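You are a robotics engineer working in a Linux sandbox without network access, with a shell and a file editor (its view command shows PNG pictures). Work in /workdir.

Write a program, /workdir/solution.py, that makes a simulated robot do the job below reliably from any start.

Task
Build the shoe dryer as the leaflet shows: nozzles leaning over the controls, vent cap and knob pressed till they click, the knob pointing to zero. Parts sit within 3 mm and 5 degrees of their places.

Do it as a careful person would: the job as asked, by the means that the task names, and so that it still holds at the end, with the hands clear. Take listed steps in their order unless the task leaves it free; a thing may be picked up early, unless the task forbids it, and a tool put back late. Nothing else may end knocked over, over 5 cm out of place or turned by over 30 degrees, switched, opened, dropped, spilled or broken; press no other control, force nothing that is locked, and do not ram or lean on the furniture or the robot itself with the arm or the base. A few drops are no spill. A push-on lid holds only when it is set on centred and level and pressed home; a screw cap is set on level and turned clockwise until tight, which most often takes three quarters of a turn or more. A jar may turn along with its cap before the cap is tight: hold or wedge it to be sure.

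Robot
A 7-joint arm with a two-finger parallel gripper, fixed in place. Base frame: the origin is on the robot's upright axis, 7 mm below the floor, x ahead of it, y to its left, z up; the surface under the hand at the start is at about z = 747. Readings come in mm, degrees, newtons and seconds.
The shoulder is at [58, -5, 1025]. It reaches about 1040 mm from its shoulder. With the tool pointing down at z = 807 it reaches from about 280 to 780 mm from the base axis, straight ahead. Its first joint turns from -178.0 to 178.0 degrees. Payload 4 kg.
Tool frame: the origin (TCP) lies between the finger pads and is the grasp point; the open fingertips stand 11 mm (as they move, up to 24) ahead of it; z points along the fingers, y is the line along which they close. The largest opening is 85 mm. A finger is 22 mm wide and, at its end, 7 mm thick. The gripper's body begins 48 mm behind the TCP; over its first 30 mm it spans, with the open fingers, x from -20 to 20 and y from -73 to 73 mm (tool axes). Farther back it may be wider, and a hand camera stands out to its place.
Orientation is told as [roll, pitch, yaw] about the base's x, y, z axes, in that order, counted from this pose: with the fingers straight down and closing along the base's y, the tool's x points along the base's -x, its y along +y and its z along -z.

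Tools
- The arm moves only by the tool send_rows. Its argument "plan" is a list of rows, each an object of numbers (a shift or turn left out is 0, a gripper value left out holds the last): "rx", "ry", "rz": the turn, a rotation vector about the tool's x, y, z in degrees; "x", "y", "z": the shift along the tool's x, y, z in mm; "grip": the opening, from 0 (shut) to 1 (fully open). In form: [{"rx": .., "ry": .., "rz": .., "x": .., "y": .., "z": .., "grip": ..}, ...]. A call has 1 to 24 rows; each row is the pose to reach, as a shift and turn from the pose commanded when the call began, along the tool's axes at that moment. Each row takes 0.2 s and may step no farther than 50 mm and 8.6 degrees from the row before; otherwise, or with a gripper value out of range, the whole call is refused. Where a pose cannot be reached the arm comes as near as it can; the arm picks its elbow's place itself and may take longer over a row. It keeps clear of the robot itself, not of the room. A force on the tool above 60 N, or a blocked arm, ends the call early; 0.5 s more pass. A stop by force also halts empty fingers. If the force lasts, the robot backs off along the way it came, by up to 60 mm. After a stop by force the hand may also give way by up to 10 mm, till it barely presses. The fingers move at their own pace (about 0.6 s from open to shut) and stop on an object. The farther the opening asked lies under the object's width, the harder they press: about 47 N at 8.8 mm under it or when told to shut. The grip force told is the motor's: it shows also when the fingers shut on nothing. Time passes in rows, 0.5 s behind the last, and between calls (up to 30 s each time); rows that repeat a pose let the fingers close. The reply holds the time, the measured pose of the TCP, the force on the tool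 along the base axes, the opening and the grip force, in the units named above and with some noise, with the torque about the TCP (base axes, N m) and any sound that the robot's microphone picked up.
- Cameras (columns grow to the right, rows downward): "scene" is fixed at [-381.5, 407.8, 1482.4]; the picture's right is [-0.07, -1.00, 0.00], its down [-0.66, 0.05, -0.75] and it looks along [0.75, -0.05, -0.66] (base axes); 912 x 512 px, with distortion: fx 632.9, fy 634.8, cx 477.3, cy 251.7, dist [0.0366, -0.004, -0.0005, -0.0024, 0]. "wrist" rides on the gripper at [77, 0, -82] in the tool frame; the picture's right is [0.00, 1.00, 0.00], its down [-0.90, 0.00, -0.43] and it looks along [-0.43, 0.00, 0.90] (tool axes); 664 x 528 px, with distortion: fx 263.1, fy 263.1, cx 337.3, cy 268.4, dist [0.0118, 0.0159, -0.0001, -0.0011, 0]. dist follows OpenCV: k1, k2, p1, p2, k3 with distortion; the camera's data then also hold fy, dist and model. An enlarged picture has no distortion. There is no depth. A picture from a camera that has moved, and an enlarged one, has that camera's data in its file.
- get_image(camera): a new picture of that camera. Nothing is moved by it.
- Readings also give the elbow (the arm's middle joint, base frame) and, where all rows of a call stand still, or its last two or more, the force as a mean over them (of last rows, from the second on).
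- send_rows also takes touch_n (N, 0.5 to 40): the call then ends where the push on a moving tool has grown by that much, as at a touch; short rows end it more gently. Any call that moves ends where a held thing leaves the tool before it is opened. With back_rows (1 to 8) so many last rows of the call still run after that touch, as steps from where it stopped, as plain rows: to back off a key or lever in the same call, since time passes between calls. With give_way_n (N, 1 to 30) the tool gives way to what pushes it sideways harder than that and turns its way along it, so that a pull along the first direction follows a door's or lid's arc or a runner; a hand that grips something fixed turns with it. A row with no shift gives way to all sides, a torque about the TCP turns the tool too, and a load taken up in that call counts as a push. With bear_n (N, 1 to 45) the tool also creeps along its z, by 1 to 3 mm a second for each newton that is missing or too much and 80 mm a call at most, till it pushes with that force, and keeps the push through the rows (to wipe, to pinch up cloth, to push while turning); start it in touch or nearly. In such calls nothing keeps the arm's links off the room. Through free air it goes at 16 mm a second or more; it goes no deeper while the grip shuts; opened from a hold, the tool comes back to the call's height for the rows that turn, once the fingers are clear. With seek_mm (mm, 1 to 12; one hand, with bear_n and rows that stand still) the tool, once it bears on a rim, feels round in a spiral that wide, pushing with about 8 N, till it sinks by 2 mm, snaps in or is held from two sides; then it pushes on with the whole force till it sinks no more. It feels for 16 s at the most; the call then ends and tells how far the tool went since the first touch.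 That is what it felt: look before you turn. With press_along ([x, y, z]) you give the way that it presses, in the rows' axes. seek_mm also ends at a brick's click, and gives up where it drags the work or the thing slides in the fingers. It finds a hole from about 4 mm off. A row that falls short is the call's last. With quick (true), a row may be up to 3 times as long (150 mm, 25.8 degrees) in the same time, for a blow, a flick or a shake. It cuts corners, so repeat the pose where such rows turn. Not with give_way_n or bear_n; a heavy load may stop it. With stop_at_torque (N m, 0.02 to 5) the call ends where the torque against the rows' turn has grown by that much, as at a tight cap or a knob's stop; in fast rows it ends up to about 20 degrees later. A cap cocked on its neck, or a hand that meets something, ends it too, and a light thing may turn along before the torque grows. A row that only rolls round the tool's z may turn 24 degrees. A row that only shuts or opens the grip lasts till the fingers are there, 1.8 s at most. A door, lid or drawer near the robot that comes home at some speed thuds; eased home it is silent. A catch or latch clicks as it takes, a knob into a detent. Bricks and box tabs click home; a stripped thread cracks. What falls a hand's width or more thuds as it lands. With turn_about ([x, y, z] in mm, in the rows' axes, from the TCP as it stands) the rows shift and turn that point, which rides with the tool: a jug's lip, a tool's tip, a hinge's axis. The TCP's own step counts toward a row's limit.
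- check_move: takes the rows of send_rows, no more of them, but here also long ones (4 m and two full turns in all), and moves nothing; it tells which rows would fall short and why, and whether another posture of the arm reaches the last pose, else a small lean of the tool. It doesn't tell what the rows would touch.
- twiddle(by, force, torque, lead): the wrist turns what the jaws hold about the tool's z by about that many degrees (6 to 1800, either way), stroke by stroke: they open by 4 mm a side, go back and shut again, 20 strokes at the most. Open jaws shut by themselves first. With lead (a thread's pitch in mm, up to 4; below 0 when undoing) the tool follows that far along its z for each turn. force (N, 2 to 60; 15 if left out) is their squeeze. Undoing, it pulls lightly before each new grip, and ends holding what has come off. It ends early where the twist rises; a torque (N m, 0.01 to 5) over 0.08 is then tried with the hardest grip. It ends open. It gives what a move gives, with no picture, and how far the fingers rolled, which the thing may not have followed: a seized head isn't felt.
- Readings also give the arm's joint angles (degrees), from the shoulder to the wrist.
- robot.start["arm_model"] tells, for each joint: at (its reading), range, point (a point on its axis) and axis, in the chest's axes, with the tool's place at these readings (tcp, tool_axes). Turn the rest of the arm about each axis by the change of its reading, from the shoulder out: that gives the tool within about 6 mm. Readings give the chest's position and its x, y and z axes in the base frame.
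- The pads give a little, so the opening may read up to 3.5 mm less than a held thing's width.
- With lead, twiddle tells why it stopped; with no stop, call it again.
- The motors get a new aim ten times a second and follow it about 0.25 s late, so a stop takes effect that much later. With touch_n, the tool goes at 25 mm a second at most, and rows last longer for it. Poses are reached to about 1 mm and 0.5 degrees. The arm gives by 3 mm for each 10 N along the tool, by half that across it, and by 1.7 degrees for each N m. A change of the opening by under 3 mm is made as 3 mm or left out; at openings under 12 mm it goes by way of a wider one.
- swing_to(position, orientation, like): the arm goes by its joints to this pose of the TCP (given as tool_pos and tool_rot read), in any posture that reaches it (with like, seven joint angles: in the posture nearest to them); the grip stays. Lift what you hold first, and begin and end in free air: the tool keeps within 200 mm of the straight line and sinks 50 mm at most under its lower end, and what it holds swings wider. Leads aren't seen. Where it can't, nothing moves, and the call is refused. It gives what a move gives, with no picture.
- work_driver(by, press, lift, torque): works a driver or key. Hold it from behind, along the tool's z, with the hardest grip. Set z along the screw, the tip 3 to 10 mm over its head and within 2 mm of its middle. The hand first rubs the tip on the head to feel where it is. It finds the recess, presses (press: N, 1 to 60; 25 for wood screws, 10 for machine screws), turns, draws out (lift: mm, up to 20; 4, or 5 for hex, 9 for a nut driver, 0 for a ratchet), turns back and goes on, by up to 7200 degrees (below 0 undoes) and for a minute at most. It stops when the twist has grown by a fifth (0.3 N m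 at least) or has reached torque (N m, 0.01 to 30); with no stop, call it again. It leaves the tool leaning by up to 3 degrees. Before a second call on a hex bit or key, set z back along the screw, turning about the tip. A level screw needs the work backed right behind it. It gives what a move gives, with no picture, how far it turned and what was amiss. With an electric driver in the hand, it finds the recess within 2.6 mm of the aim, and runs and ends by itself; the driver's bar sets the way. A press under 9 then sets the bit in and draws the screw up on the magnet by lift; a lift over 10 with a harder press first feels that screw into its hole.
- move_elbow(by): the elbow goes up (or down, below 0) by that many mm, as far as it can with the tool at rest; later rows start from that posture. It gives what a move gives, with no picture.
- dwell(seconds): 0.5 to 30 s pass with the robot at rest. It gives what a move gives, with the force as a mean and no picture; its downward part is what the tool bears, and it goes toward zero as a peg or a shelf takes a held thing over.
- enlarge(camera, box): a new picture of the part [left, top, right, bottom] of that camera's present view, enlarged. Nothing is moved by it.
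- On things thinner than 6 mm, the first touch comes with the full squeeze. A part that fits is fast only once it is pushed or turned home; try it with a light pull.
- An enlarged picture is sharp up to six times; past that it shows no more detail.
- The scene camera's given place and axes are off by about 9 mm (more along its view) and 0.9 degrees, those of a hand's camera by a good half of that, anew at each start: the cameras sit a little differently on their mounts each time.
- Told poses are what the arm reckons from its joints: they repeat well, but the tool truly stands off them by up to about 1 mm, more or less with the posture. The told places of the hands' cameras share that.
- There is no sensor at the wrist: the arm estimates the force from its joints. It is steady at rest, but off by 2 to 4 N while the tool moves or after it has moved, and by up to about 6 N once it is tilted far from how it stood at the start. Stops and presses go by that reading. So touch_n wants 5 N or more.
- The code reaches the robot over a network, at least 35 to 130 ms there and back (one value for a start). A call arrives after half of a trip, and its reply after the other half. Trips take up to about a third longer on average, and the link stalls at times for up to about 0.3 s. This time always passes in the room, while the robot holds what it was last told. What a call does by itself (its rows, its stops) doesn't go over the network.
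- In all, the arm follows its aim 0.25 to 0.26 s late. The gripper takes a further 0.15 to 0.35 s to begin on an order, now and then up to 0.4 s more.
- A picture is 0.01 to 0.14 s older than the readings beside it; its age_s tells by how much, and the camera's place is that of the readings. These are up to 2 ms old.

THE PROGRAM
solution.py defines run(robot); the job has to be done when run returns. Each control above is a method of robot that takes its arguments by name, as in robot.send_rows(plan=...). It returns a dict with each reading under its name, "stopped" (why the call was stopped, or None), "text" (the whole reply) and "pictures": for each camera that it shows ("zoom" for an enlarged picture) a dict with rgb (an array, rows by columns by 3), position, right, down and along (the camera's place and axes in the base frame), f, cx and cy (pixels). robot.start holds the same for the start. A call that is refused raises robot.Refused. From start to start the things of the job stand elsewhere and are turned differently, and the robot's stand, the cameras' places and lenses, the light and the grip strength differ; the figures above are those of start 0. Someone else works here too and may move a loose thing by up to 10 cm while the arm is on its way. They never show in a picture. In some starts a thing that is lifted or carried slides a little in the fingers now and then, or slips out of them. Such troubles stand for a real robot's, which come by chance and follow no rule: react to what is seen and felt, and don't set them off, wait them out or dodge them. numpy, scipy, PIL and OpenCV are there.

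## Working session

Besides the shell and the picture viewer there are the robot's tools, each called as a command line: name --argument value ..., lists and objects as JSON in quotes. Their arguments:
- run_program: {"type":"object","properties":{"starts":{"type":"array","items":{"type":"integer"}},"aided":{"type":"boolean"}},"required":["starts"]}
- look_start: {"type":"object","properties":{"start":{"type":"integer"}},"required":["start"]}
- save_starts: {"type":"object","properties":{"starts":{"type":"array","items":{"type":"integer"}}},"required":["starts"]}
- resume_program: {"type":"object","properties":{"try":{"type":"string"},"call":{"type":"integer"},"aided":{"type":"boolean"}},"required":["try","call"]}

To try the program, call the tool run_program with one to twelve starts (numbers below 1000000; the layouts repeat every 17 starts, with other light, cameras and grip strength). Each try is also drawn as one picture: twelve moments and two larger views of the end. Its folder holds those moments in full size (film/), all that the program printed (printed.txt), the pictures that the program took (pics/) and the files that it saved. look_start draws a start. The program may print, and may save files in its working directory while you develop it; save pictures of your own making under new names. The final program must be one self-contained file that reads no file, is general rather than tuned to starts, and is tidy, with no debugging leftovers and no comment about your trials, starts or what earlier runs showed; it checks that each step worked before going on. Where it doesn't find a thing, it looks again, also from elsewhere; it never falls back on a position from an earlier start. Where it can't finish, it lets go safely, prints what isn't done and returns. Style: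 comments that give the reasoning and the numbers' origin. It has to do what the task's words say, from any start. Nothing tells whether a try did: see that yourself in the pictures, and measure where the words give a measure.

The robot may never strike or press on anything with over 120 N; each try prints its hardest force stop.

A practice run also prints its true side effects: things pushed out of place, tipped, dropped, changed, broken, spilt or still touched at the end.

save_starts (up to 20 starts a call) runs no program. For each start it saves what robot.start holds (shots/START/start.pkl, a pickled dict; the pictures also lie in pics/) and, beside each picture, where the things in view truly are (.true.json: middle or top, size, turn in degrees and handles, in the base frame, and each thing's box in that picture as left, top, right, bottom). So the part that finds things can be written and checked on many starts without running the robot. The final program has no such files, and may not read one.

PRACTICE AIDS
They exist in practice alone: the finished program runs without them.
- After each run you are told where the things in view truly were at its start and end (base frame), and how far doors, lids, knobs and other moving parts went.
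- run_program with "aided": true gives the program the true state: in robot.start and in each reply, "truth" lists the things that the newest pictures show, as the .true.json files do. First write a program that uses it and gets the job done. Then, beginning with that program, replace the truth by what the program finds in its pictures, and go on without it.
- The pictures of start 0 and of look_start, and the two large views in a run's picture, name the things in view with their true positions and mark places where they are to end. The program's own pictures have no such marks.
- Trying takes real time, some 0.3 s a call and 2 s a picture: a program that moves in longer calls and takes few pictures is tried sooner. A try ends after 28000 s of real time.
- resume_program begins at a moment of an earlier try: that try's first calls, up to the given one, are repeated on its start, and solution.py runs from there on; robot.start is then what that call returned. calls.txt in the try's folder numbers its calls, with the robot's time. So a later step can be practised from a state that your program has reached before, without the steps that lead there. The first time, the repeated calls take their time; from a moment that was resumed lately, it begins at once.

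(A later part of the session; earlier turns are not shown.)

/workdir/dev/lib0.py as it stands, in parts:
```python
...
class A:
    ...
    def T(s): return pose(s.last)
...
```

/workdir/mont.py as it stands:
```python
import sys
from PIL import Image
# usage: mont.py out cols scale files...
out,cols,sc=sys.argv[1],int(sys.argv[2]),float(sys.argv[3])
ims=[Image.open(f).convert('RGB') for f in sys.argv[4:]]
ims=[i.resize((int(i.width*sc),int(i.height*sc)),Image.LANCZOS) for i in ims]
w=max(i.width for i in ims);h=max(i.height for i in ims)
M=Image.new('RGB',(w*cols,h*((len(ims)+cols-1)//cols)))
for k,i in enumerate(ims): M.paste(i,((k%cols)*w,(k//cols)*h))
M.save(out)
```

```bash
cd /workdir && grep -v -E "^(chest|elbow:|joint|torque|tool_|time|width|gripper|ft_)" runs/005_start15/printed.txt | cut -c1-190 | sed -n 18,92p; ls runs/005_start15/pics/*.png | xargs -n1 basename | tr '\n' ' '
```

```text
elbow [86.9, 53.7, -3.7, 52.1, 29.4, 89.2, 58.4] [215.3, 569.1, 920.6] 33.1
travel err [ 0.1 -0.7  0.2] [-0.23 -0.    0.07] None [-0.6, -0.1, 1.4] [47.7, 59.0, -28.7, 30.8, 9.5, 107.1, 132.2] 85.1 46
elbow [48.0, 58.8, -27.4, 30.8, 8.7, 107.0, 132.2] [346.6, 511.2, 974.1] 37.0
travel err [ 0.6 -0.3  0.7] [-0.2  0.1 -0.2] None [1.8, 0.9, -0.4] [32.1, 17.6, -36.1, 119.7, 29.4, 23.3, 152.6] 85.1 90
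elbow [50.9, 14.6, -12.8, 120.2, 9.3, 21.0, 171.6] [275.1, 401.3, 932.2] 41.1
travel err [-0.9  0.1  0.4] [ 0.2  -0.1   0.07] None [-0.3, 1.6, 2.7] [30.6, 76.6, -114.9, 71.6, 84.4, 117.4, 175.4] 85.1 133
elbow [30.6, 76.6, -114.9, 71.6, 84.4, 117.4, 175.4] [340.0, 460.2, 969.1] 45.4
travel err [ 1.6 -0.2  0.4] [0.2 0.1 0.1] None [0.4, 0.7, 0.6] [-7.9, 61.1, -86.8, 93.4, 61.1, 85.7, 76.4] 85.1 37
move err [ 0.7 -0.4 -0.2] [0.2 0.  0. ] None [-0.3, 0.6, 2.9] [-7.9, 61.1, -86.7, 93.6, 61.2, 85.6, 76.4] 85.1
move err [-0.5  0.3  0.8] [-0.2 -0.2 -0.1] None [2.3, 0.5, 1.2] [-8.2, 60.8, -87.0, 94.2, 61.3, 85.2, 76.0] 85.1
move err [-0.9 -0.5 -0.4] [-0.2 -0.1 -0.1] None [1.1, 1.6, 0.5] [-8.3, 61.0, -86.9, 94.4, 61.3, 85.1, 76.0] 85.1
move err [ 1.2  0.3 -0.2] [ 0.   0.4 -0.1] None [1.1, 1.9, -1.6] [-8.1, 61.2, -86.9, 93.4, 61.0, 85.5, 76.7] 85.1
move err [-0.1  0.1 -0.1] [ 0.3 -0.3 -0.1] None [1.3, 1.0, -1.2] [-7.7, 60.8, -86.6, 93.8, 61.2, 85.5, 76.1] 85.1
[449.9, 250.2, 904.8] [-0.3, -0.3, -19.9]
[-0.9  0.1 -0.1] [-0.3, -0.3, -19.9] [1.6, -0.3, 0.7]
[-0.3 -0.2 -0.1] [-0.3, -0.3, -20.0] [1.5, 1.0, -0.5]
[-0.4  0.5  0. ] [-0.3, -0.2, -19.9] [0.4, -0.3, 1.6]
[-0.3 -0.5 -0.1] [-0.3, -0.3, -19.9] [0.1, 1.3, 1.2]
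[ 0.  -0.2  0.4] [-0.3, -0.3, -19.9] [2.2, 0.2, 1.1]
[-0.4 -0.3  0.2] [-0.3, -0.2, -19.9] [-0.1, 1.4, 2.4]
[ 0.09 -0.35 -0.6 ] [-0.3, -0.3, -19.9] [-0.1, 1.4, 2.3]
[ 0.09 -0.35 -0.5 ] [-0.3, -0.3, -19.9] [-0.2, 1.4, 2.4]
[ 1.72  0.33 -0.4 ] [-0.3, -0.3, -19.9] [0.0, 1.8, 0.8]
[ 1.59  0.27 -0.5 ] [-0.3, -0.3, -19.9] [0.0, 1.8, 0.9]
[ 1.59  0.27 -0.5 ] [-0.3, -0.3, -19.9] [0.0, 1.8, 0.9]
[ 1.59  0.27 -0.5 ] [-0.3, -0.3, -19.9] [0.0, 1.8, 0.9]
[-0.04 -0.41 -0.5 ] [-0.3, -0.3, -19.9] [-1.1, 2.0, 0.0]
[ 0.18 -0.38 -0.4 ] [-0.3, -0.2, -19.9] [-1.1, 2.1, -0.1]
travel err [0.1 0.8 0.3] [0.22 0.4  0.38] None [-0.2, 1.0, 1.5] [39.2, 54.6, -35.5, 60.1, 42.2, 110.9, 19.1] 0.0 -40
szoom 506.00256129743576 163.9775767275076
szoom 506.00256129743576 163.9775767275076
szoom 506.00256129743576 163.9775767275076
travel err [ 0.6 -0.6 -0.1] [-0.   -0.13 -0.15] None [-1.0, 3.1, 0.0] [39.8, 54.4, -34.2, 60.4, 42.0, 110.6, 110.0] 0.0 50
szoom 505.9324898475853 164.76612886379166
szoom 505.9324898475853 164.76612886379166
szoom 505.9324898475853 164.76612886379166
travel err [-0.2  0.3  0.3] [0.2 0.  0.2] None [1.4, -0.8, -0.3] [14.6, 42.5, -28.2, 61.7, 18.9, 80.2, 61.1] 64.0 -17
elbow [17.7, 41.2, -21.1, 62.1, 13.9, 79.1, 64.3] [567.6, 267.3, 974.8] 90.4
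move err [ 0.1 -0.8  0.2] [ 0.2 -0.1  0.1] None [-0.2, -0.3, 1.0] [18.2, 54.2, -17.8, 77.0, 18.5, 51.8, 60.3] 64.0
vent cap 44.0 41.7
move err [-0.8 -0.2  0.8] [0. 0. 0.] None [0.0, -1.0, -0.4] [17.5, 41.1, -21.5, 62.3, 14.2, 79.0, 64.2] 44.0
travel err [0.1 0.2 5.5] [-0.46 21.19  0.44] None [1.3, 1.4, 1.0] [77.9, 82.3, 76.5, 49.6, -0.9, 117.5, 77.7] 44.0 -35
szoom 513.7630534913419 234.44895507726434
travel err [ 0.5  0.7 -0.6] [ 0.2  0.2 -0.1] None [-1.7, -0.8, -0.7] [54.3, 49.2, 63.1, 64.1, -42.6, 88.9, 100.2] 44.0 -17
elbow [40.1, 40.5, 26.1, 63.3, -17.0, 79.7, 84.6] [568.3, 267.3, 974.9] 107.3
move err [0.5 0.3 0.1] [ 0.   0.1 -0.1] None [0.0, 1.2, -0.5] [38.8, 52.2, 21.3, 77.8, -21.0, 53.9, 88.5] 44.0
move err [-0.4  0.3  4.9] [ 0.1  0.1 -0.1] stopped in row 5: the force on the tool changed by as much as was asked; the commanded pose now lies on the row's line, as far along as the tool go
stopped in row 5: the force on the tool changed by as much as was asked; the commanded pose now lies on the row's line, as far along as the tool got
move err [-0.7 -0.1  0.2] [-0.2 -0.2  0.4] None [0.8, -0.2, 1.4] [39.4, 40.0, 23.8, 63.8, -15.1, 79.0, 82.9] 63.6
travel err [ 0.9 -0.7 -0.3] [ 0.1 -0.1 -0.1] None [-1.5, 1.2, 1.3] [46.5, 46.2, 16.8, 50.6, -12.0, 84.7, 96.5] 54.0 0
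elbow [46.6, 46.2, 16.8, 50.6, -12.0, 84.7, 96.5] [530.8, 395.4, 974.6] 117.1
move err [-0.8  1.6  0.7] [ 0.   0.3 -0.1] None [0.8, 0.7, -1.7] [46.9, 56.6, 14.7, 66.7, -14.8, 58.4, 99.3] 54.0
cedar puck 34.0 41.6
move err [-1.  -0.1 -0.2] [ 0.1 -0.1 -0.1] None [0.8, -0.9, -1.4] [46.4, 46.0, 16.1, 50.8, -11.4, 84.6, 96.1] 34.0
travel err [0.1 0.2 6.3] [-0.08 22.6   0.28] None [0.9, 2.1, 2.4] [77.5, 80.7, 74.0, 49.6, 0.1, 117.5, 76.2] 34.0 -35
szoom 513.6862576894774 239.95639752597486
travel err [-0.5 -0.6  0.2] [-0.3  0.2 -0.1] None [0.3, 0.5, 0.5] [59.5, 51.4, 53.8, 52.3, -39.4, 90.8, 110.2] 33.7 0
elbow [59.2, 51.2, 52.8, 52.2, -38.6, 90.6, 109.8] [529.5, 395.4, 975.2] 135.7
move err [ 0.6 -1.  -0.1] [ 0.   0.2 -0. ] None [-1.2, 0.4, 1.6] [60.7, 61.7, 47.9, 67.2, -44.6, 69.0, 116.6] 33.7
move err [-0.1  0.3  4.7] [ 0.4 -0.3 -0.1] stopped in row 4: the force on the tool changed by as much as was asked; the commanded pose now lies on the row's line, as far along as the tool go
stopped in row 4: the force on the tool changed by as much as was asked; the commanded pose now lies on the row's line, as far along as the tool got
move err [-0.8 -0.5 -0.5] [0.  0.  0.1] None [-0.9, 0.1, -0.5] [58.9, 51.0, 51.4, 52.0, -37.4, 90.3, 109.1] 54.4
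travel err [-0.4 -0.1 -1.2] [0.2 0.3 0.2] None [1.4, -0.8, -0.3] [57.3, 43.9, 81.8, 91.1, -44.1, 83.3, 43.4] 68.5 -87
elbow [25.2, 24.5, 18.0, 89.7, -8.1, 66.9, 10.4] [510.0, 105.1, 973.9] 149.4
move err [-1.   0.7  0.3] [0.1 0.1 0.1] None [-0.5, -0.2, 0.6] [20.9, 42.3, 11.9, 103.6, -14.0, 35.4, 15.4] 68.5
drip collar 48.1 41.8
move err [ 1.  -0.5 -1. ] [ 0.2 -0.1  0. ] None [-0.4, 0.3, -0.1] [24.2, 24.7, 16.9, 89.2, -7.8, 67.3, 10.2] 48.1
travel err [-0.1  0.5  4.8] [-0.3  14.01  0.1 ] None [-0.7, 1.5, 0.5] [77.7, 81.8, 76.1, 49.4, -0.7, 117.8, 77.8] 48.1 -35
szoom 513.5861484438573 233.43181312233278
travel err [-6.8 21.6  3.1] [ 0.18 -0.22 -9.5 ] stopped in row 20: the held thing left the tool; the commanded pose is now the measured one [-2.0, 2.9, 0.2] [60.3, 46.0, 85.0, 90.2, -45.9, 8
elbow [25.3, 24.2, 14.2, 88.9, -6.4, 67.8, 15.6] [503.4, 126.3, 978.2] 170.7
move err [-0.3  0.2  0.2] [-0.1  0.1  0.1] None [1.6, 0.2, 1.0] [21.0, 40.6, 12.0, 103.1, -12.7, 37.5, 14.1] 0.0
move err [0.  0.5 5.2] [-0.1  0.1  0. ] stopped in row 5: the force on the tool changed by as much as was asked; the commanded pose now lies on the row's line, as far along as the tool got [
stopped in row 5: the force on the tool changed by as much as was asked; the commanded pose now lies on the row's line, as far along as the tool got
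move err [-0.1 -0.8  0.3] [0. 0. 0.] None [2.1, 0.6, 0.5] [22.9, 24.3, 14.7, 89.3, -6.5, 67.2, 9.0] 68.1
000_scene.png 000_wrist.png 004_zoom.png 007_zoom.png 011_zoom.png 015_zoom.png 018_zoom.png 022_zoom.png 025_zoom.png 029_zoom.png 032_zoom.png 036_zoom.png 040_zoom.png 043_zoom.png 070_zoom.png 072_zoom.png 074_zoom.png 076_zoom.png 080_zoom.png 082_zoom.png 084_zoom.png 088_zoom.png 090_zoom.png 092_zoom.png 100_wrist.png 103_zoom.png 118_wrist.png 121_zoom.png 136_wrist.png 139_zoom.png 153_wrist.png 
```

```bash
cd /workdir && P=runs/005_start15/pics; python3 mont.py pics/m.png 4 0.7 $(for i in 004 007 011 015 018 022 025 070 076 100 136 153; do ls $P/${i}_*.png; done); python3 mont.py pics/m2.png 3 0.7 $(for i in 080 082 084 088 103 121 139; do ls $P/${i}_*.png; done)
```

```text
(no output)
```

View /workdir/pics/m.png

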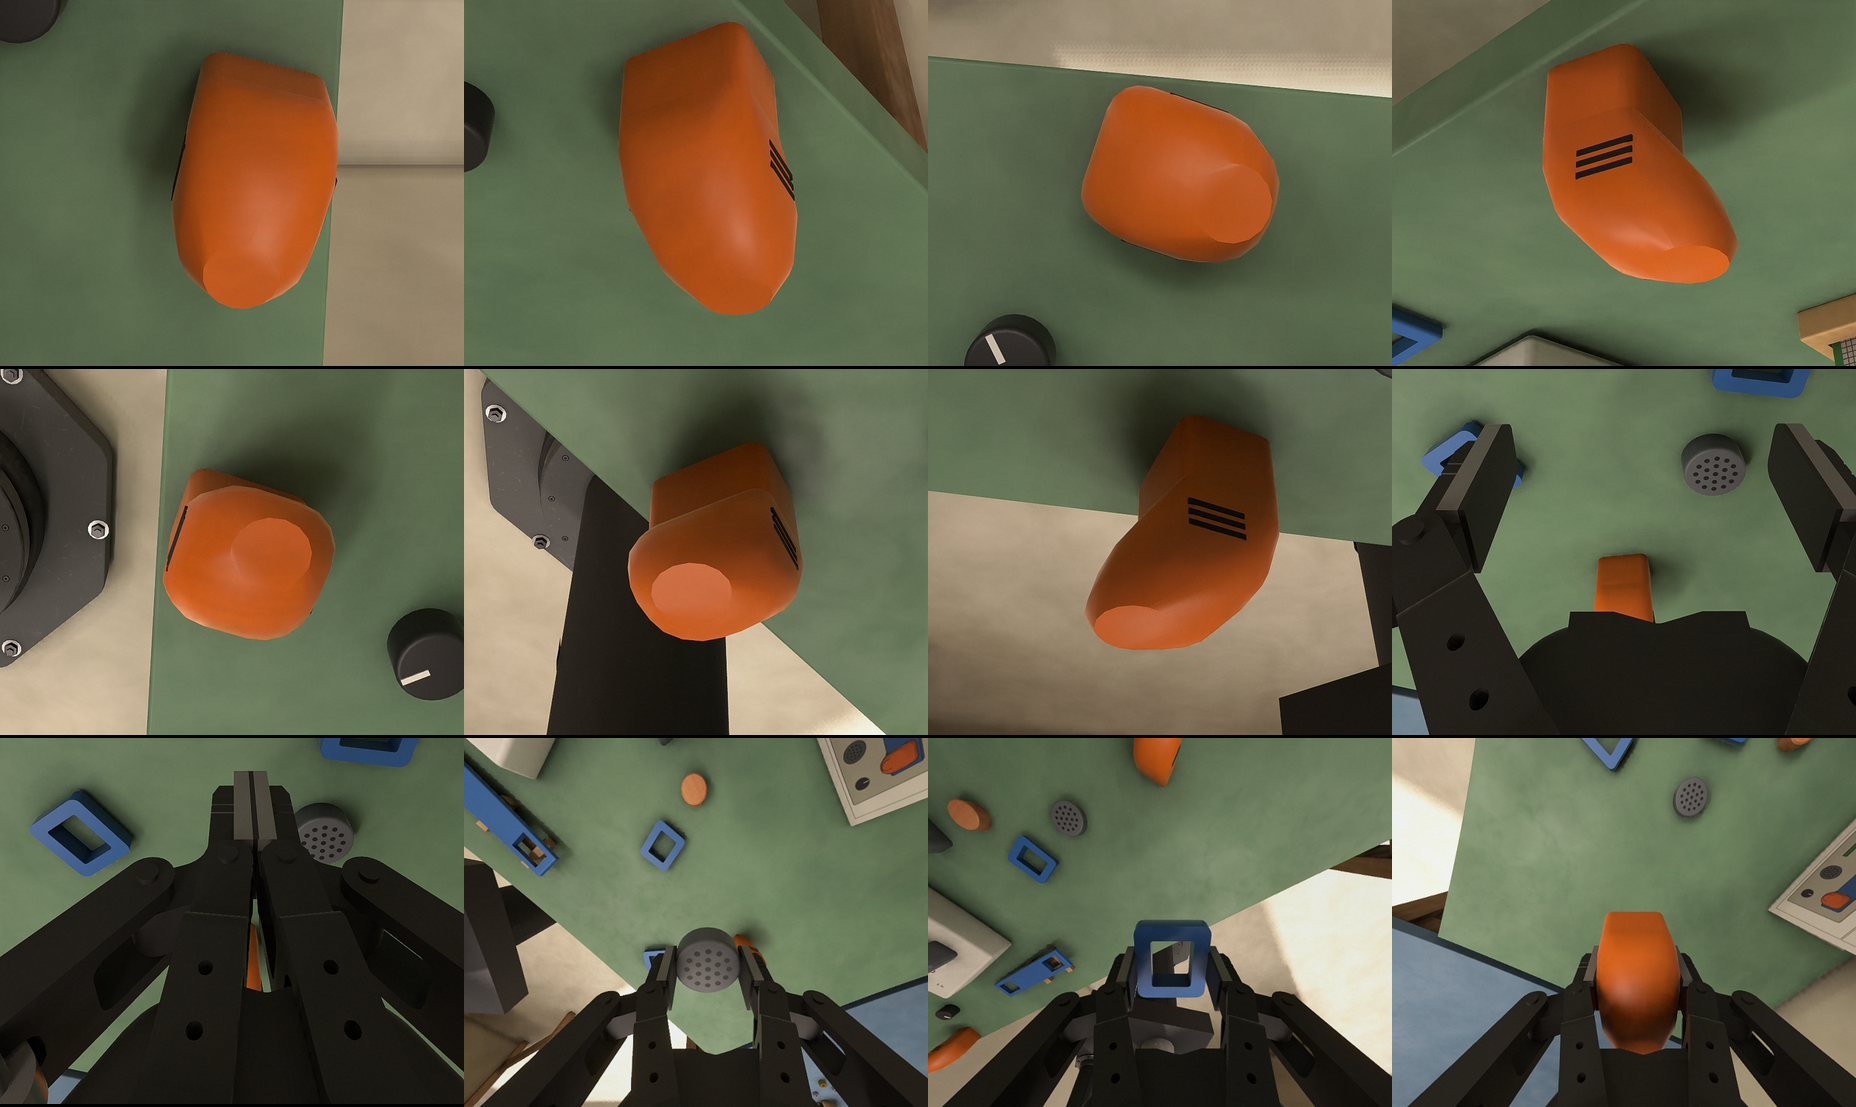

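View /workdir/pics/m2.png

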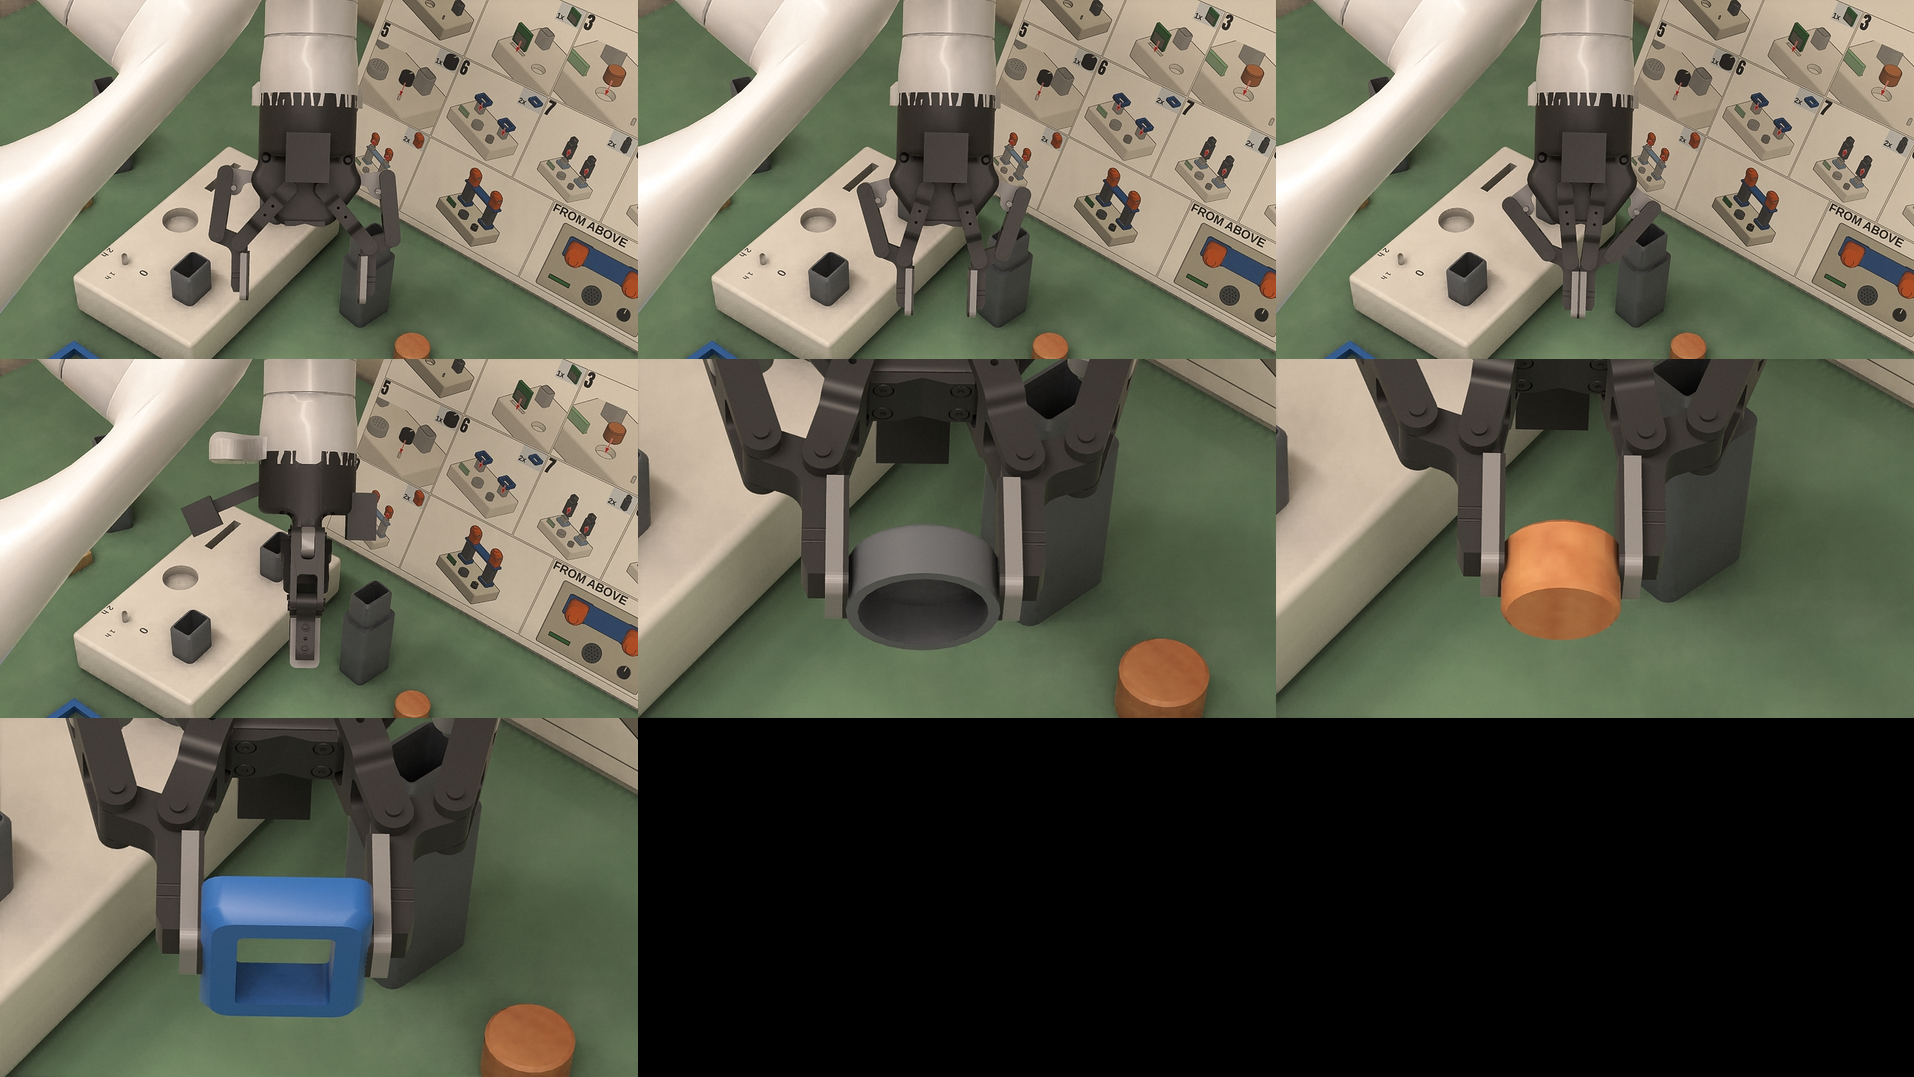

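```bash
cd /workdir && mkdir -p src && cat > src/a_geometry.py <<'E'
import itertools

import cv2
import numpy as np
from scipy.spatial import ConvexHull
from scipy.spatial.transform import Rotation

# ---------------------------------------------------------------------------
# Poses: 4 x 4 matrices, lengths in mm, angles in degrees
# ---------------------------------------------------------------------------

UP = np.array([0.0, 0.0, 1.0])
inv = np.linalg.inv
norm = np.linalg.norm


def shift(x=0.0, y=0.0, z=0.0):
    pose = np.eye(4)
    pose[:3, 3] = x, y, z
    return pose


def turn(x=0.0, y=0.0, z=0.0):
    """The pose of a rotation vector."""
    pose = np.eye(4)
    pose[:3, :3] = cv2.Rodrigues(np.radians(np.array([x, y, z], float)))[0]
    return pose


def turn_vector(pose):
    return Rotation.from_matrix(pose[:3, :3]).as_rotvec(degrees=True)


def turn_between(a, b):
    return np.degrees(np.arccos(np.clip((np.sum(a[:3, :3] * b[:3, :3]) - 1) / 2, -1, 1)))


def angle_between(u, v):
    return np.degrees(np.arccos(np.clip(np.dot(u, v) / norm(u) / norm(v), -1, 1)))


def turn_onto(u, v):
    """The smallest turn that takes direction u to direction v."""
    axis = np.cross(u, v)
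    if norm(axis) < 1e-9:
        axis = np.cross(u, np.eye(3)[np.argmin(np.abs(u))])
    return turn(*(axis / norm(axis) * angle_between(u, v)))


def apply(pose, points):
    return np.asarray(points, float) @ pose[:3, :3].T + pose[:3, 3]


def wrap(angle):
    return (angle + 180.0) % 360.0 - 180.0


def heading(vector):
    return np.degrees(np.arctan2(vector[1], vector[0]))


# ---------------------------------------------------------------------------
# Shapes: triangle meshes, used both for seeing and for keeping clear
# ---------------------------------------------------------------------------

def oblong(length, width, radius, z, x=0.0, y=0.0, steps=3):
    """A level rectangle with rounded corners, anticlockwise."""
    points = []
    for k, (sx, sy) in enumerate([(1, 1), (-1, 1), (-1, -1), (1, -1)]):
        for a in np.radians(np.linspace(90 * k, 90 * k + 90, steps + 1)):
            points.append([x + sx * (length / 2 - radius) + radius * np.cos(a),
                           y + sy * (width / 2 - radius) + radius * np.sin(a), z])
    return np.array(points)


def rectangle(length, width, z, x=0.0, y=0.0):
    return oblong(length, width, 0.0, z, x, y, steps=0)


def circle(diameter, z, x=0.0, y=0.0, steps=24):
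    a = np.arange(steps) * 2 * np.pi / steps
    return np.c_[x + diameter / 2 * np.cos(a), y + diameter / 2 * np.sin(a), np.full(steps, z)]


def skin(rings, closed):
    n, count = len(rings[0]), len(rings)
    faces = []
    for k in range(count if closed else count - 1):
        low, high = k * n, (k + 1) % count * n
        for i in range(n):
            j = (i + 1) % n
            faces += [(low + i, low + j, high + j), (low + i, high + j, high + i)]
    return np.vstack(rings), faces


def solid(*rings):
    """A body through its cross sections, from the underside up the outside."""
    points, faces = skin(rings, closed=False)
    n = len(rings[0])
    last = len(points) - n
    for i in range(1, n - 1):
        faces += [(0, i + 1, i), (last, last + i, last + i + 1)]
    return points, faces


def tube(*rings):
    """A body with a through hole: up the outside, then down the inside."""
    return skin(rings, closed=True)


def block(length, width, low, high, x=0.0, y=0.0):
    return solid(rectangle(length, width, low, x, y), rectangle(length, width, high, x, y))


class Shape:
    """Bodies, and closed lines (marks) that show on their faces."""

    def __init__(self, bodies, marks=()):
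        points, faces = np.zeros((0, 3)), []
        for body_points, body_faces in bodies:
            faces += list(np.array(body_faces) + len(points))
            points = np.vstack([points, body_points])
        self.faces = np.array(faces)
        a, b, c = points[self.faces].transpose(1, 0, 2)
        normals = np.cross(b - a, c - a)
        self.normals = normals / np.maximum(norm(normals, axis=1, keepdims=True), 1e-12)
        beside = {}
        for k, face in enumerate(self.faces):
            for i in range(3):
                beside.setdefault(tuple(sorted((face[i], face[i - 1]))), []).append(k)
        edges, sides = list(beside), list(beside.values())
        # Facets of a round wall meet at 30 degrees at most; a sharper fold shows as a line.
        creased = [self.normals[i] @ self.normals[j] < np.cos(np.radians(38)) for i, j in sides]
        for mark in marks:
            edges += [(len(points) + i, len(points) + (i + 1) % len(mark)) for i in range(len(mark))]
            sides += [(0, 0)] * len(mark)
            creased += [True] * len(mark)
            points = np.vstack([points, mark])
        self.points, self.edges = points, np.array(edges)
        self.sides, self.creased = np.array(sides), np.array(creased)
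        self.marked = np.arange(len(edges)) >= len(beside)
        self.low, self.high = points.min(0), points.max(0)
        self.middle = (self.low + self.high) / 2
        self.radius = norm(points - self.middle, axis=1).max()
E
cat > dev/fitcore.py <<'E'
import sys,json,pickle
sys.path.insert(0,'/workdir/src')
from a_geometry import *
from PIL import Image
from scipy.optimize import least_squares
class View:
    def __init__(s,pic):
        s.told=np.eye(4);R=np.c_[pic['right'],pic['down'],pic['along']];u,_,vt=np.linalg.svd(R);s.told[:3,:3]=u@vt;s.told[:3,3]=pic['position']
        s.K=np.array([[pic['f'],0,pic['cx']],[0,pic.get('fy',pic['f']),pic['cy']],[0,0,1.]])
        s.rgb=np.array(pic['rgb'])
        s.zoom='dist' not in pic
        if not s.zoom: s.rgb=cv2.undistort(s.rgb,s.K,np.array(pic['dist'],float))
        s.tone=cv2.GaussianBlur(np.log(s.rgb.astype(np.float32)+20),(0,0),0.8)
        s.size=np.array(s.rgb.shape[1::-1])
    def px(s,P): return P[:,:2]/P[:,2:]*s.K[[0,1],[0,1]]+s.K[:2,2]
def load(path):
    d=json.load(open(path[:-4]+'.json'));d['rgb']=np.array(Image.open(path).convert('RGB'));return d
def hidden(P,tri,tol=1.0):
    det=np.einsum('ij,ij->i',tri[:,0],np.cross(tri[:,1],tri[:,2]));k=det<-1e-6;tri,det=tri[k],det[k]
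    L=[P@(np.cross(tri[:,(i+1)%3],tri[:,(i+2)%3])/det[:,None]).T for i in range(3)]
    return ((L[0]>0)&(L[1]>0)&(L[2]>0)&(L[0]+L[1]+L[2]>1+tol/norm(P,axis=1)[:,None])).any(1)
def samples(sh,C,v,sp=5):
    Q=apply(C,sh.points);front=np.einsum('ij,ij->i',sh.normals@C[:3,:3].T,Q[sh.faces[:,0]])<0
    f0,f1=front[sh.sides].T
    use=np.nonzero(((f0!=f1)|(sh.creased&f0&f1)|sh.marked)&(Q[sh.edges,2].min(1)>20))[0]
    uv=v.px(Q);e=sh.edges[use];d=uv[e[:,1]]-uv[e[:,0]];ln=norm(d,axis=1)+1e-9;cum=np.r_[0,np.cumsum(ln)]
    s=np.arange(sp/2,cum[-1],sp);k=np.searchsorted(cum,s)-1;t=(s-cum[k])/ln[k];e=e[k]
    P=Q[e[:,0]]*(1-t[:,None])+Q[e[:,1]]*t[:,None];n=np.c_[d[k,1],-d[k,0]]/ln[k,None];p=v.px(P)
    ok=(p>6).all(1)&(p<v.size-7).all(1)
    e,t,P,n,p=e[ok],t[ok],P[ok],n[ok],p[ok]
    ok=~hidden(P,Q[sh.faces])
    return e[ok],t[ok],n[ok],p[ok]
def match(v,p,n,R):
    s=np.arange(-R-2,R+3,1.);tg=np.c_[-n[:,1],n[:,0]];pr=0
    for o in(-1.5,0,1.5):
        m=(p[:,None]+n[:,None]*s[None,:,None]+o*tg[:,None]).astype(np.float32)
        pr=pr+cv2.remap(v.tone,m[...,0],m[...,1],cv2.INTER_LINEAR,borderMode=cv2.BORDER_REPLICATE)/3
    g=norm(pr[:,2:]-pr[:,:-2],axis=2);a,b,c=g[:,:-2],g[:,1:-1],g[:,2:]
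    pk=(b>a)&(b>=c)&(b>0.045);off=s[2:-2]+0.5*(a-c)/np.minimum(a-2*b+c,-1e-9)*pk
    sc=pk*np.sqrt(np.minimum(b,0.4))*np.exp(-2*(off/R)**2);k=sc.argmax(1);i=np.arange(len(p))
    return off[i,k],pk[i,k]*np.sqrt(np.minimum(b[i,k],0.3)/0.3)
def mount(x): return shift(*x[:3])@turn(*x[3:6])
def fit(items,par,free,cam,freecam=True,Rs=(30,20,12,8,5,4,3,3),perview=0.0):
    # items: dict(build,pose[x,y,z,yaw],views)
    for R in Rs:
        M=[]
        for it in items:
            sh=it['build'](par);it.setdefault('dv',np.zeros((len(it['views']),3)))
            for j,v in enumerate(it['views']):
                C=inv(v.told@mount(cam))@shift(*(it['pose'][:3]+it['dv'][j]))@turn(z=it['pose'][3])
                e,t,n,p=samples(sh,C,v)
                if len(p)<3: continue
                o,w=match(v,p,n,R if v.zoom else max(3,R//3));M.append((it,j,v,e,t,n,p+n*o[:,None],w))
        fr=free if R<=20 else []
        def pack(): return np.r_[cam,[par[k] for k in fr],np.concatenate([np.r_[it['pose'],it['dv'].ravel() if perview else []] for it in items])]
        def unpack(x):
            cam[:]=x[:6];par.update(zip(fr,x[6:]));i=6+len(fr)
            for it in items:
                it['pose']=x[i:i+4].copy();i+=4
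                if perview: it['dv']=x[i:i+it['dv'].size].reshape(-1,3).copy();i+=it['dv'].size
        x0=pack();cache={}
        def res(x):
            unpack(x);r=[];key=tuple(x[6:6+len(fr)])
            if key not in cache: cache[key]={id(it):it['build'](par).points for it in items}
            for it,j,v,e,t,n,q,w in M:
                V=cache[key][id(it)];P=V[e[:,0]]*(1-t[:,None])+V[e[:,1]]*t[:,None]
                C=inv(v.told@mount(cam))@shift(*(it['pose'][:3]+it['dv'][j]))@turn(z=it['pose'][3])
                r.append(np.einsum('ij,ij->i',v.px(apply(C,P))-q,n))
            return np.concatenate(r)
        w0=np.concatenate([m[-1] for m in M]);r0=res(x0);J=np.array([(res(x0+1e-3*d)-r0)/1e-3 for d in np.eye(len(x0))]).T
        pri=np.full(len(x0),2.);pri[:6]=.05 if freecam else 1e9;tgt=np.zeros(len(x0))
        if perview:
            i=6+len(fr)
            for it in items: i+=4;pri[i:i+it['dv'].size]=perview;tgt[i:i+it['dv'].size]=-x0[i:i+it['dv'].size];i+=it['dv'].size
        dx=np.zeros(len(x0))
        for _ in range(8):
            r=r0+J@dx;w=w0/(1+(r/(R/5))**2)
            dx=np.linalg.solve(J.T@(J*w[:,None])+np.diag(pri),-J.T@(w*r0)+pri*tgt)
        unpack(x0+dx)
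    print('med res',np.median(np.abs(r[w0>0])).round(2),'inl',np.mean((np.abs(r)<1)&(w0>0)).round(2),'cam',cam.round(2));print({k:round(float(par[k]),2) for k in free})
    for it in items: print(it['pose'].round(2), it['dv'].round(1).tolist() if perview else '')
def draw(items,par,cam,out,cols=4,sc=0.72,sel=None):
    ims=[]
    for it in items:
        sh=it['build'](par)
        for j,v in enumerate(it['views']):
            C=inv(v.told@mount(cam))@shift(*(it['pose'][:3]+it.get('dv',np.zeros((99,3)))[j]))@turn(z=it['pose'][3])
            e,t,n,p=samples(sh,C,v,6);im=v.rgb.copy()
            for q in p: cv2.circle(im,tuple(int(x) for x in np.round(q*8)),9,(255,0,255),-1,cv2.LINE_AA,3)
            ims.append(cv2.resize(im,(int(664*sc),int(528*sc)),interpolation=cv2.INTER_AREA))
    if sel: ims=[ims[i] for i in sel]
    while len(ims)%cols: ims.append(ims[0]*0)
    Image.fromarray(np.vstack([np.hstack(ims[i:i+cols]) for i in range(0,len(ims),cols)])).save(out)
E
cat > dev/fitbase.py <<'E'
from fitcore import *
V=pickle.load(open('/workdir/runs/004_start16/views.pkl','rb'))
def spigot(p,z0,z1,x,y):
    return tube(oblong(p['sl'],p['sw'],p['sr'],z0,x,y),oblong(p['sl'],p['sw'],p['sr'],z1-p['sch'],x,y),oblong(p['sl']-2*p['sc'],p['sw']-2*p['sc'],p['sr2'],z1,x,y),oblong(p['il'],p['iw'],p['ir'],z1,x,y),oblong(p['il'],p['iw'],p['ir'],z0,x,y))
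def base(p):
    f=p['f'];rs=[]
    for a in (90,60,30,0): a=np.radians(a);i=f*(1-np.cos(a));rs.append(oblong(p['L']-2*i,p['W']-2*i,max(p['r']-i,.05),f*(1-np.sin(a))))
    for a in (0,30,60,90): a=np.radians(a);i=f*(1-np.cos(a));rs.append(oblong(p['L']-2*i,p['W']-2*i,max(p['r']-i,.05),p['H']-f*(1-np.sin(a))))
    H=p['H']
    return Shape([solid(*rs),spigot(p,H,p['top'],p['sx'],p['sy']),spigot(p,H,p['top'],-p['sx'],p['sy']),solid(circle(p['kd'],H,p['kx'],p['ky'],12),circle(p['kd'],p['kz']-1.5,p['kx'],p['ky'],12),circle(p['kd2'],p['kz'],p['kx'],p['ky'],12))],
      [rectangle(p['fl'],p['fw'],H,p['fx'],p['fy']),circle(p['wd'],H,p['wx'],p['wy'])])
par=dict(L=250,W=150,H=50,f=4,r=4,top=88,sl=36,sw=26,sr=4,sr2=3,sch=3,sc=1.2,il=31,iw=21,ir=1.5,sx=70,sy=35,kd=6,kd2=4,kx=80,ky=-38,kz=64,fl=52,fw=10,fx=-78,fy=-40,wd=36,wx=0,wy=-35)
if __name__=='__main__':
    it=dict(build=base,pose=np.array([364,398,749,-33.]),views=[View(v['pic']) for v in V[:30:6]])
    cam=np.zeros(6)
    fit([it],par,[],cam,Rs=(30,25,20,15))
    fit([it],par,'H top sx sy fx fy wx wy'.split(),cam,Rs=(20,15,10,8,5,4))
    draw([it],par,cam,'/workdir/pics/m.png',3,.9)
E
cd dev && time python3 fitbase.py
```

```text
med res 1.79 inl 0.29 cam [-0.05 -1.48  5.66 -0.57 -0.07  0.27]
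{}
[363.93 397.01 751.63 -32.8 ] 
med res 0.5 inl 0.69 cam [-2.04 -1.4   6.51 -0.48  0.36  0.38]
{'H': 49.71, 'top': 85.43, 'sx': 70.41, 'sy': 32.3, 'fx': -78.23, 'fy': -46.16, 'wx': -0.07, 'wy': -40.11}
[364.68 398.05 751.7  -33.07] 
real	0m2.414s
user	0m2.881s
sys	0m0.307s
```

View /workdir/pics/m.png

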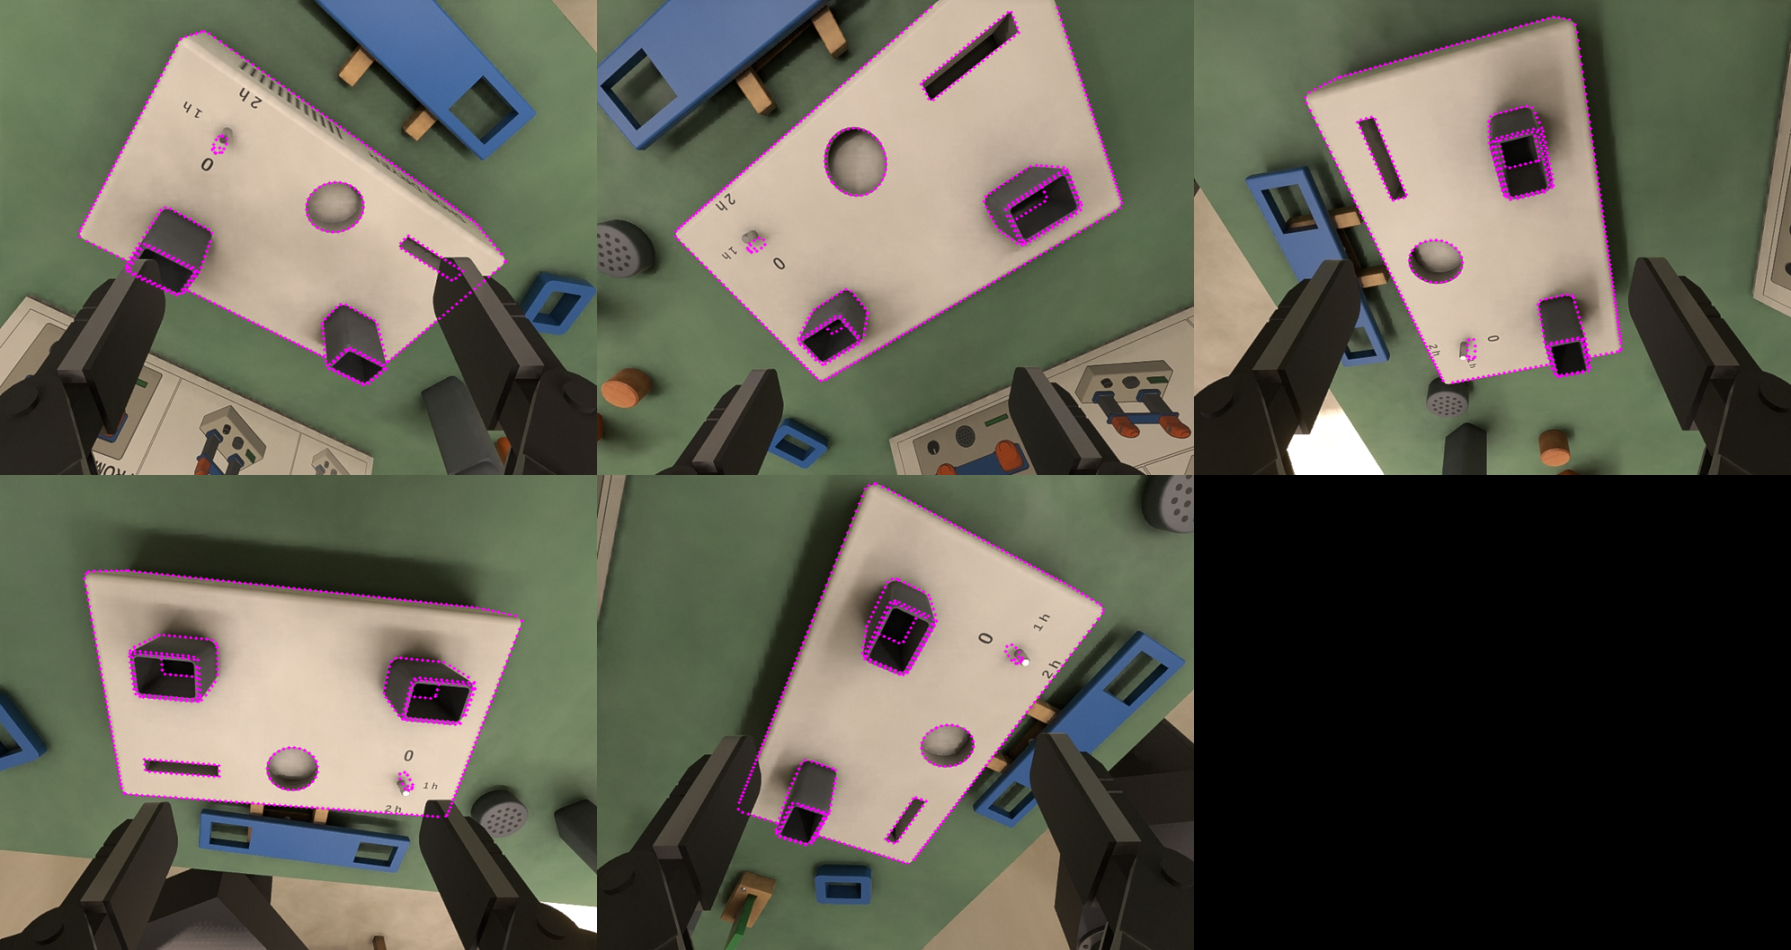

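```bash
cd /workdir/dev && cat > fitbase2.py <<'E'
from fitbase import *
par.update(H=52,top=88,sy=32,fx=-78,fy=-46,wy=-40,ky=-42,kz=66)
cam=np.array([-2.04,-1.4,6.51,-0.48,0.36,0.38])
it=dict(build=base,pose=np.array([364.6,398,749.5,-33.07]),views=[View(v['pic']) for v in V[:30]])
fit([it],par,'H top sx sy fx fy wx wy kx ky fl fw wd'.split(),cam,Rs=(15,10,8,5),perview=2)
fit([it],par,[k for k in par if k not in('L',)],cam,Rs=(8,6,5,4,3,3),perview=2)
draw([it],par,cam,'/workdir/pics/m.png',4,.72,sel=[2,4,5,10,11,16,17,23])
E
time python3 fitbase2.py
```

```text
med res 0.26 inl 0.69 cam [-1.87 -1.07  4.67 -0.54  0.31  0.35]
{'H': 53.61, 'top': 89.33, 'sx': 69.71, 'sy': 31.98, 'fx': -78.35, 'fy': -46.3, 'wx': -0.08, 'wy': -40.24, 'kx': 80.01, 'ky': -44.13, 'fl': 51.59, 'fw': 9.5, 'wd': 37.09}
[364.81 398.12 749.47 -33.1 ] [[0.2, 0.1, -0.1], [0.3, -0.1, -0.3], [-0.2, -0.1, -0.1], [-0.3, 0.2, -0.2], [0.1, 0.5, 0.1], [0.7, 0.7, -1.6], [-0.4, -0.2, -0.0], [-0.5, -0.3, -0.2], [-0.1, -0.0, 0.4], [-0.2, 0.1, 0.3], [-0.4, 0.1, 0.2], [0.4, -0.3, -0.8], [-0.1, 0.0, 0.6], [-0.4, -0.0, 0.2], [0.1, 0.2, 0.4], [0.1, 0.1, 0.6], [-0.1, 0.4, 0.9], [1.0, -0.4, 0.0], [-0.2, 0.2, 0.1], [-0.2, 0.5, -0.2], [-0.3, 0.1, -0.1], [-0.2, 0.1, 0.1], [-0.1, -0.0, 0.1], [0.2, -0.8, -1.0], [0.2, 0.1, 0.3], [0.3, 0.1, -0.1], [-0.6, -0.2, -0.3], [-0.3, -0.1, -0.0], [-0.1, -0.2, -0.1], [0.8, -0.7, 0.8]]
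med res 0.14 inl 0.86 cam [-1.47 -2.39  9.33 -0.44  0.21  0.47]
{'W': 149.95, 'H': 49.44, 'f': 5.0, 'r': 5.06, 'top': 85.43, 'sl': 35.91, 'sw': 25.97, 'sr': 5.86, 'sr2': 2.13, 'sch': 3.12, 'sc': 1.76, 'il': 28.99, 'iw': 19.01, 'ir': 0.31, 'sx': 69.93, 'sy': 32.03, 'kd': 6.04, 'kd2': 4.09, 'kx': 79.9, 'ky': -43.93, 'kz': 61.45, 'fl': 51.48, 'fw': 9.48, 'fx': -78.02, 'fy': -45.94, 'wd': 36.91, 'wx': -0.1, 'wy': -39.95}
[364.57 398.07 749.6  -33.21] [[0.2, -0.1, -0.1], [0.2, -0.3, -0.3], [-0.1, -0.1, -0.5], [0.1, -0.2, -0.0], [-0.0, 0.1, -0.3], [-0.2, -0.3, 0.0], [0.0, 0.1, -0.0], [-0.0, -0.0, -0.2], [0.1, 0.3, -0.2], [0.2, 0.3, 0.0], [0.1, 0.3, -0.0], [-0.1, -0.0, 0.2], [-0.1, -0.0, 0.4], [-0.3, -0.1, 0.2], [0.2, -0.0, 0.1], [0.1, 0.1, 0.5], [0.1, 0.0, 0.4], [-0.0, 0.1, 0.5], [-0.2, 0.0, 0.0], [-0.1, 0.3, -0.1], [-0.2, -0.2, -0.3], [0.0, 0.0, 0.3], [-0.1, -0.2, -0.1], [-0.2, -0.0, 0.3], [0.1, 0.2, -0.1], [0.2, 0.2, -0.3], [-0.2, -0.1, -0.6], [0.1, -0.0, -0.1], [-0.1, -0.1, -0.2], [0.1, -0.0, 0.4]]
real	0m7.674s
user	0m10.017s
sys	0m0.331s
```

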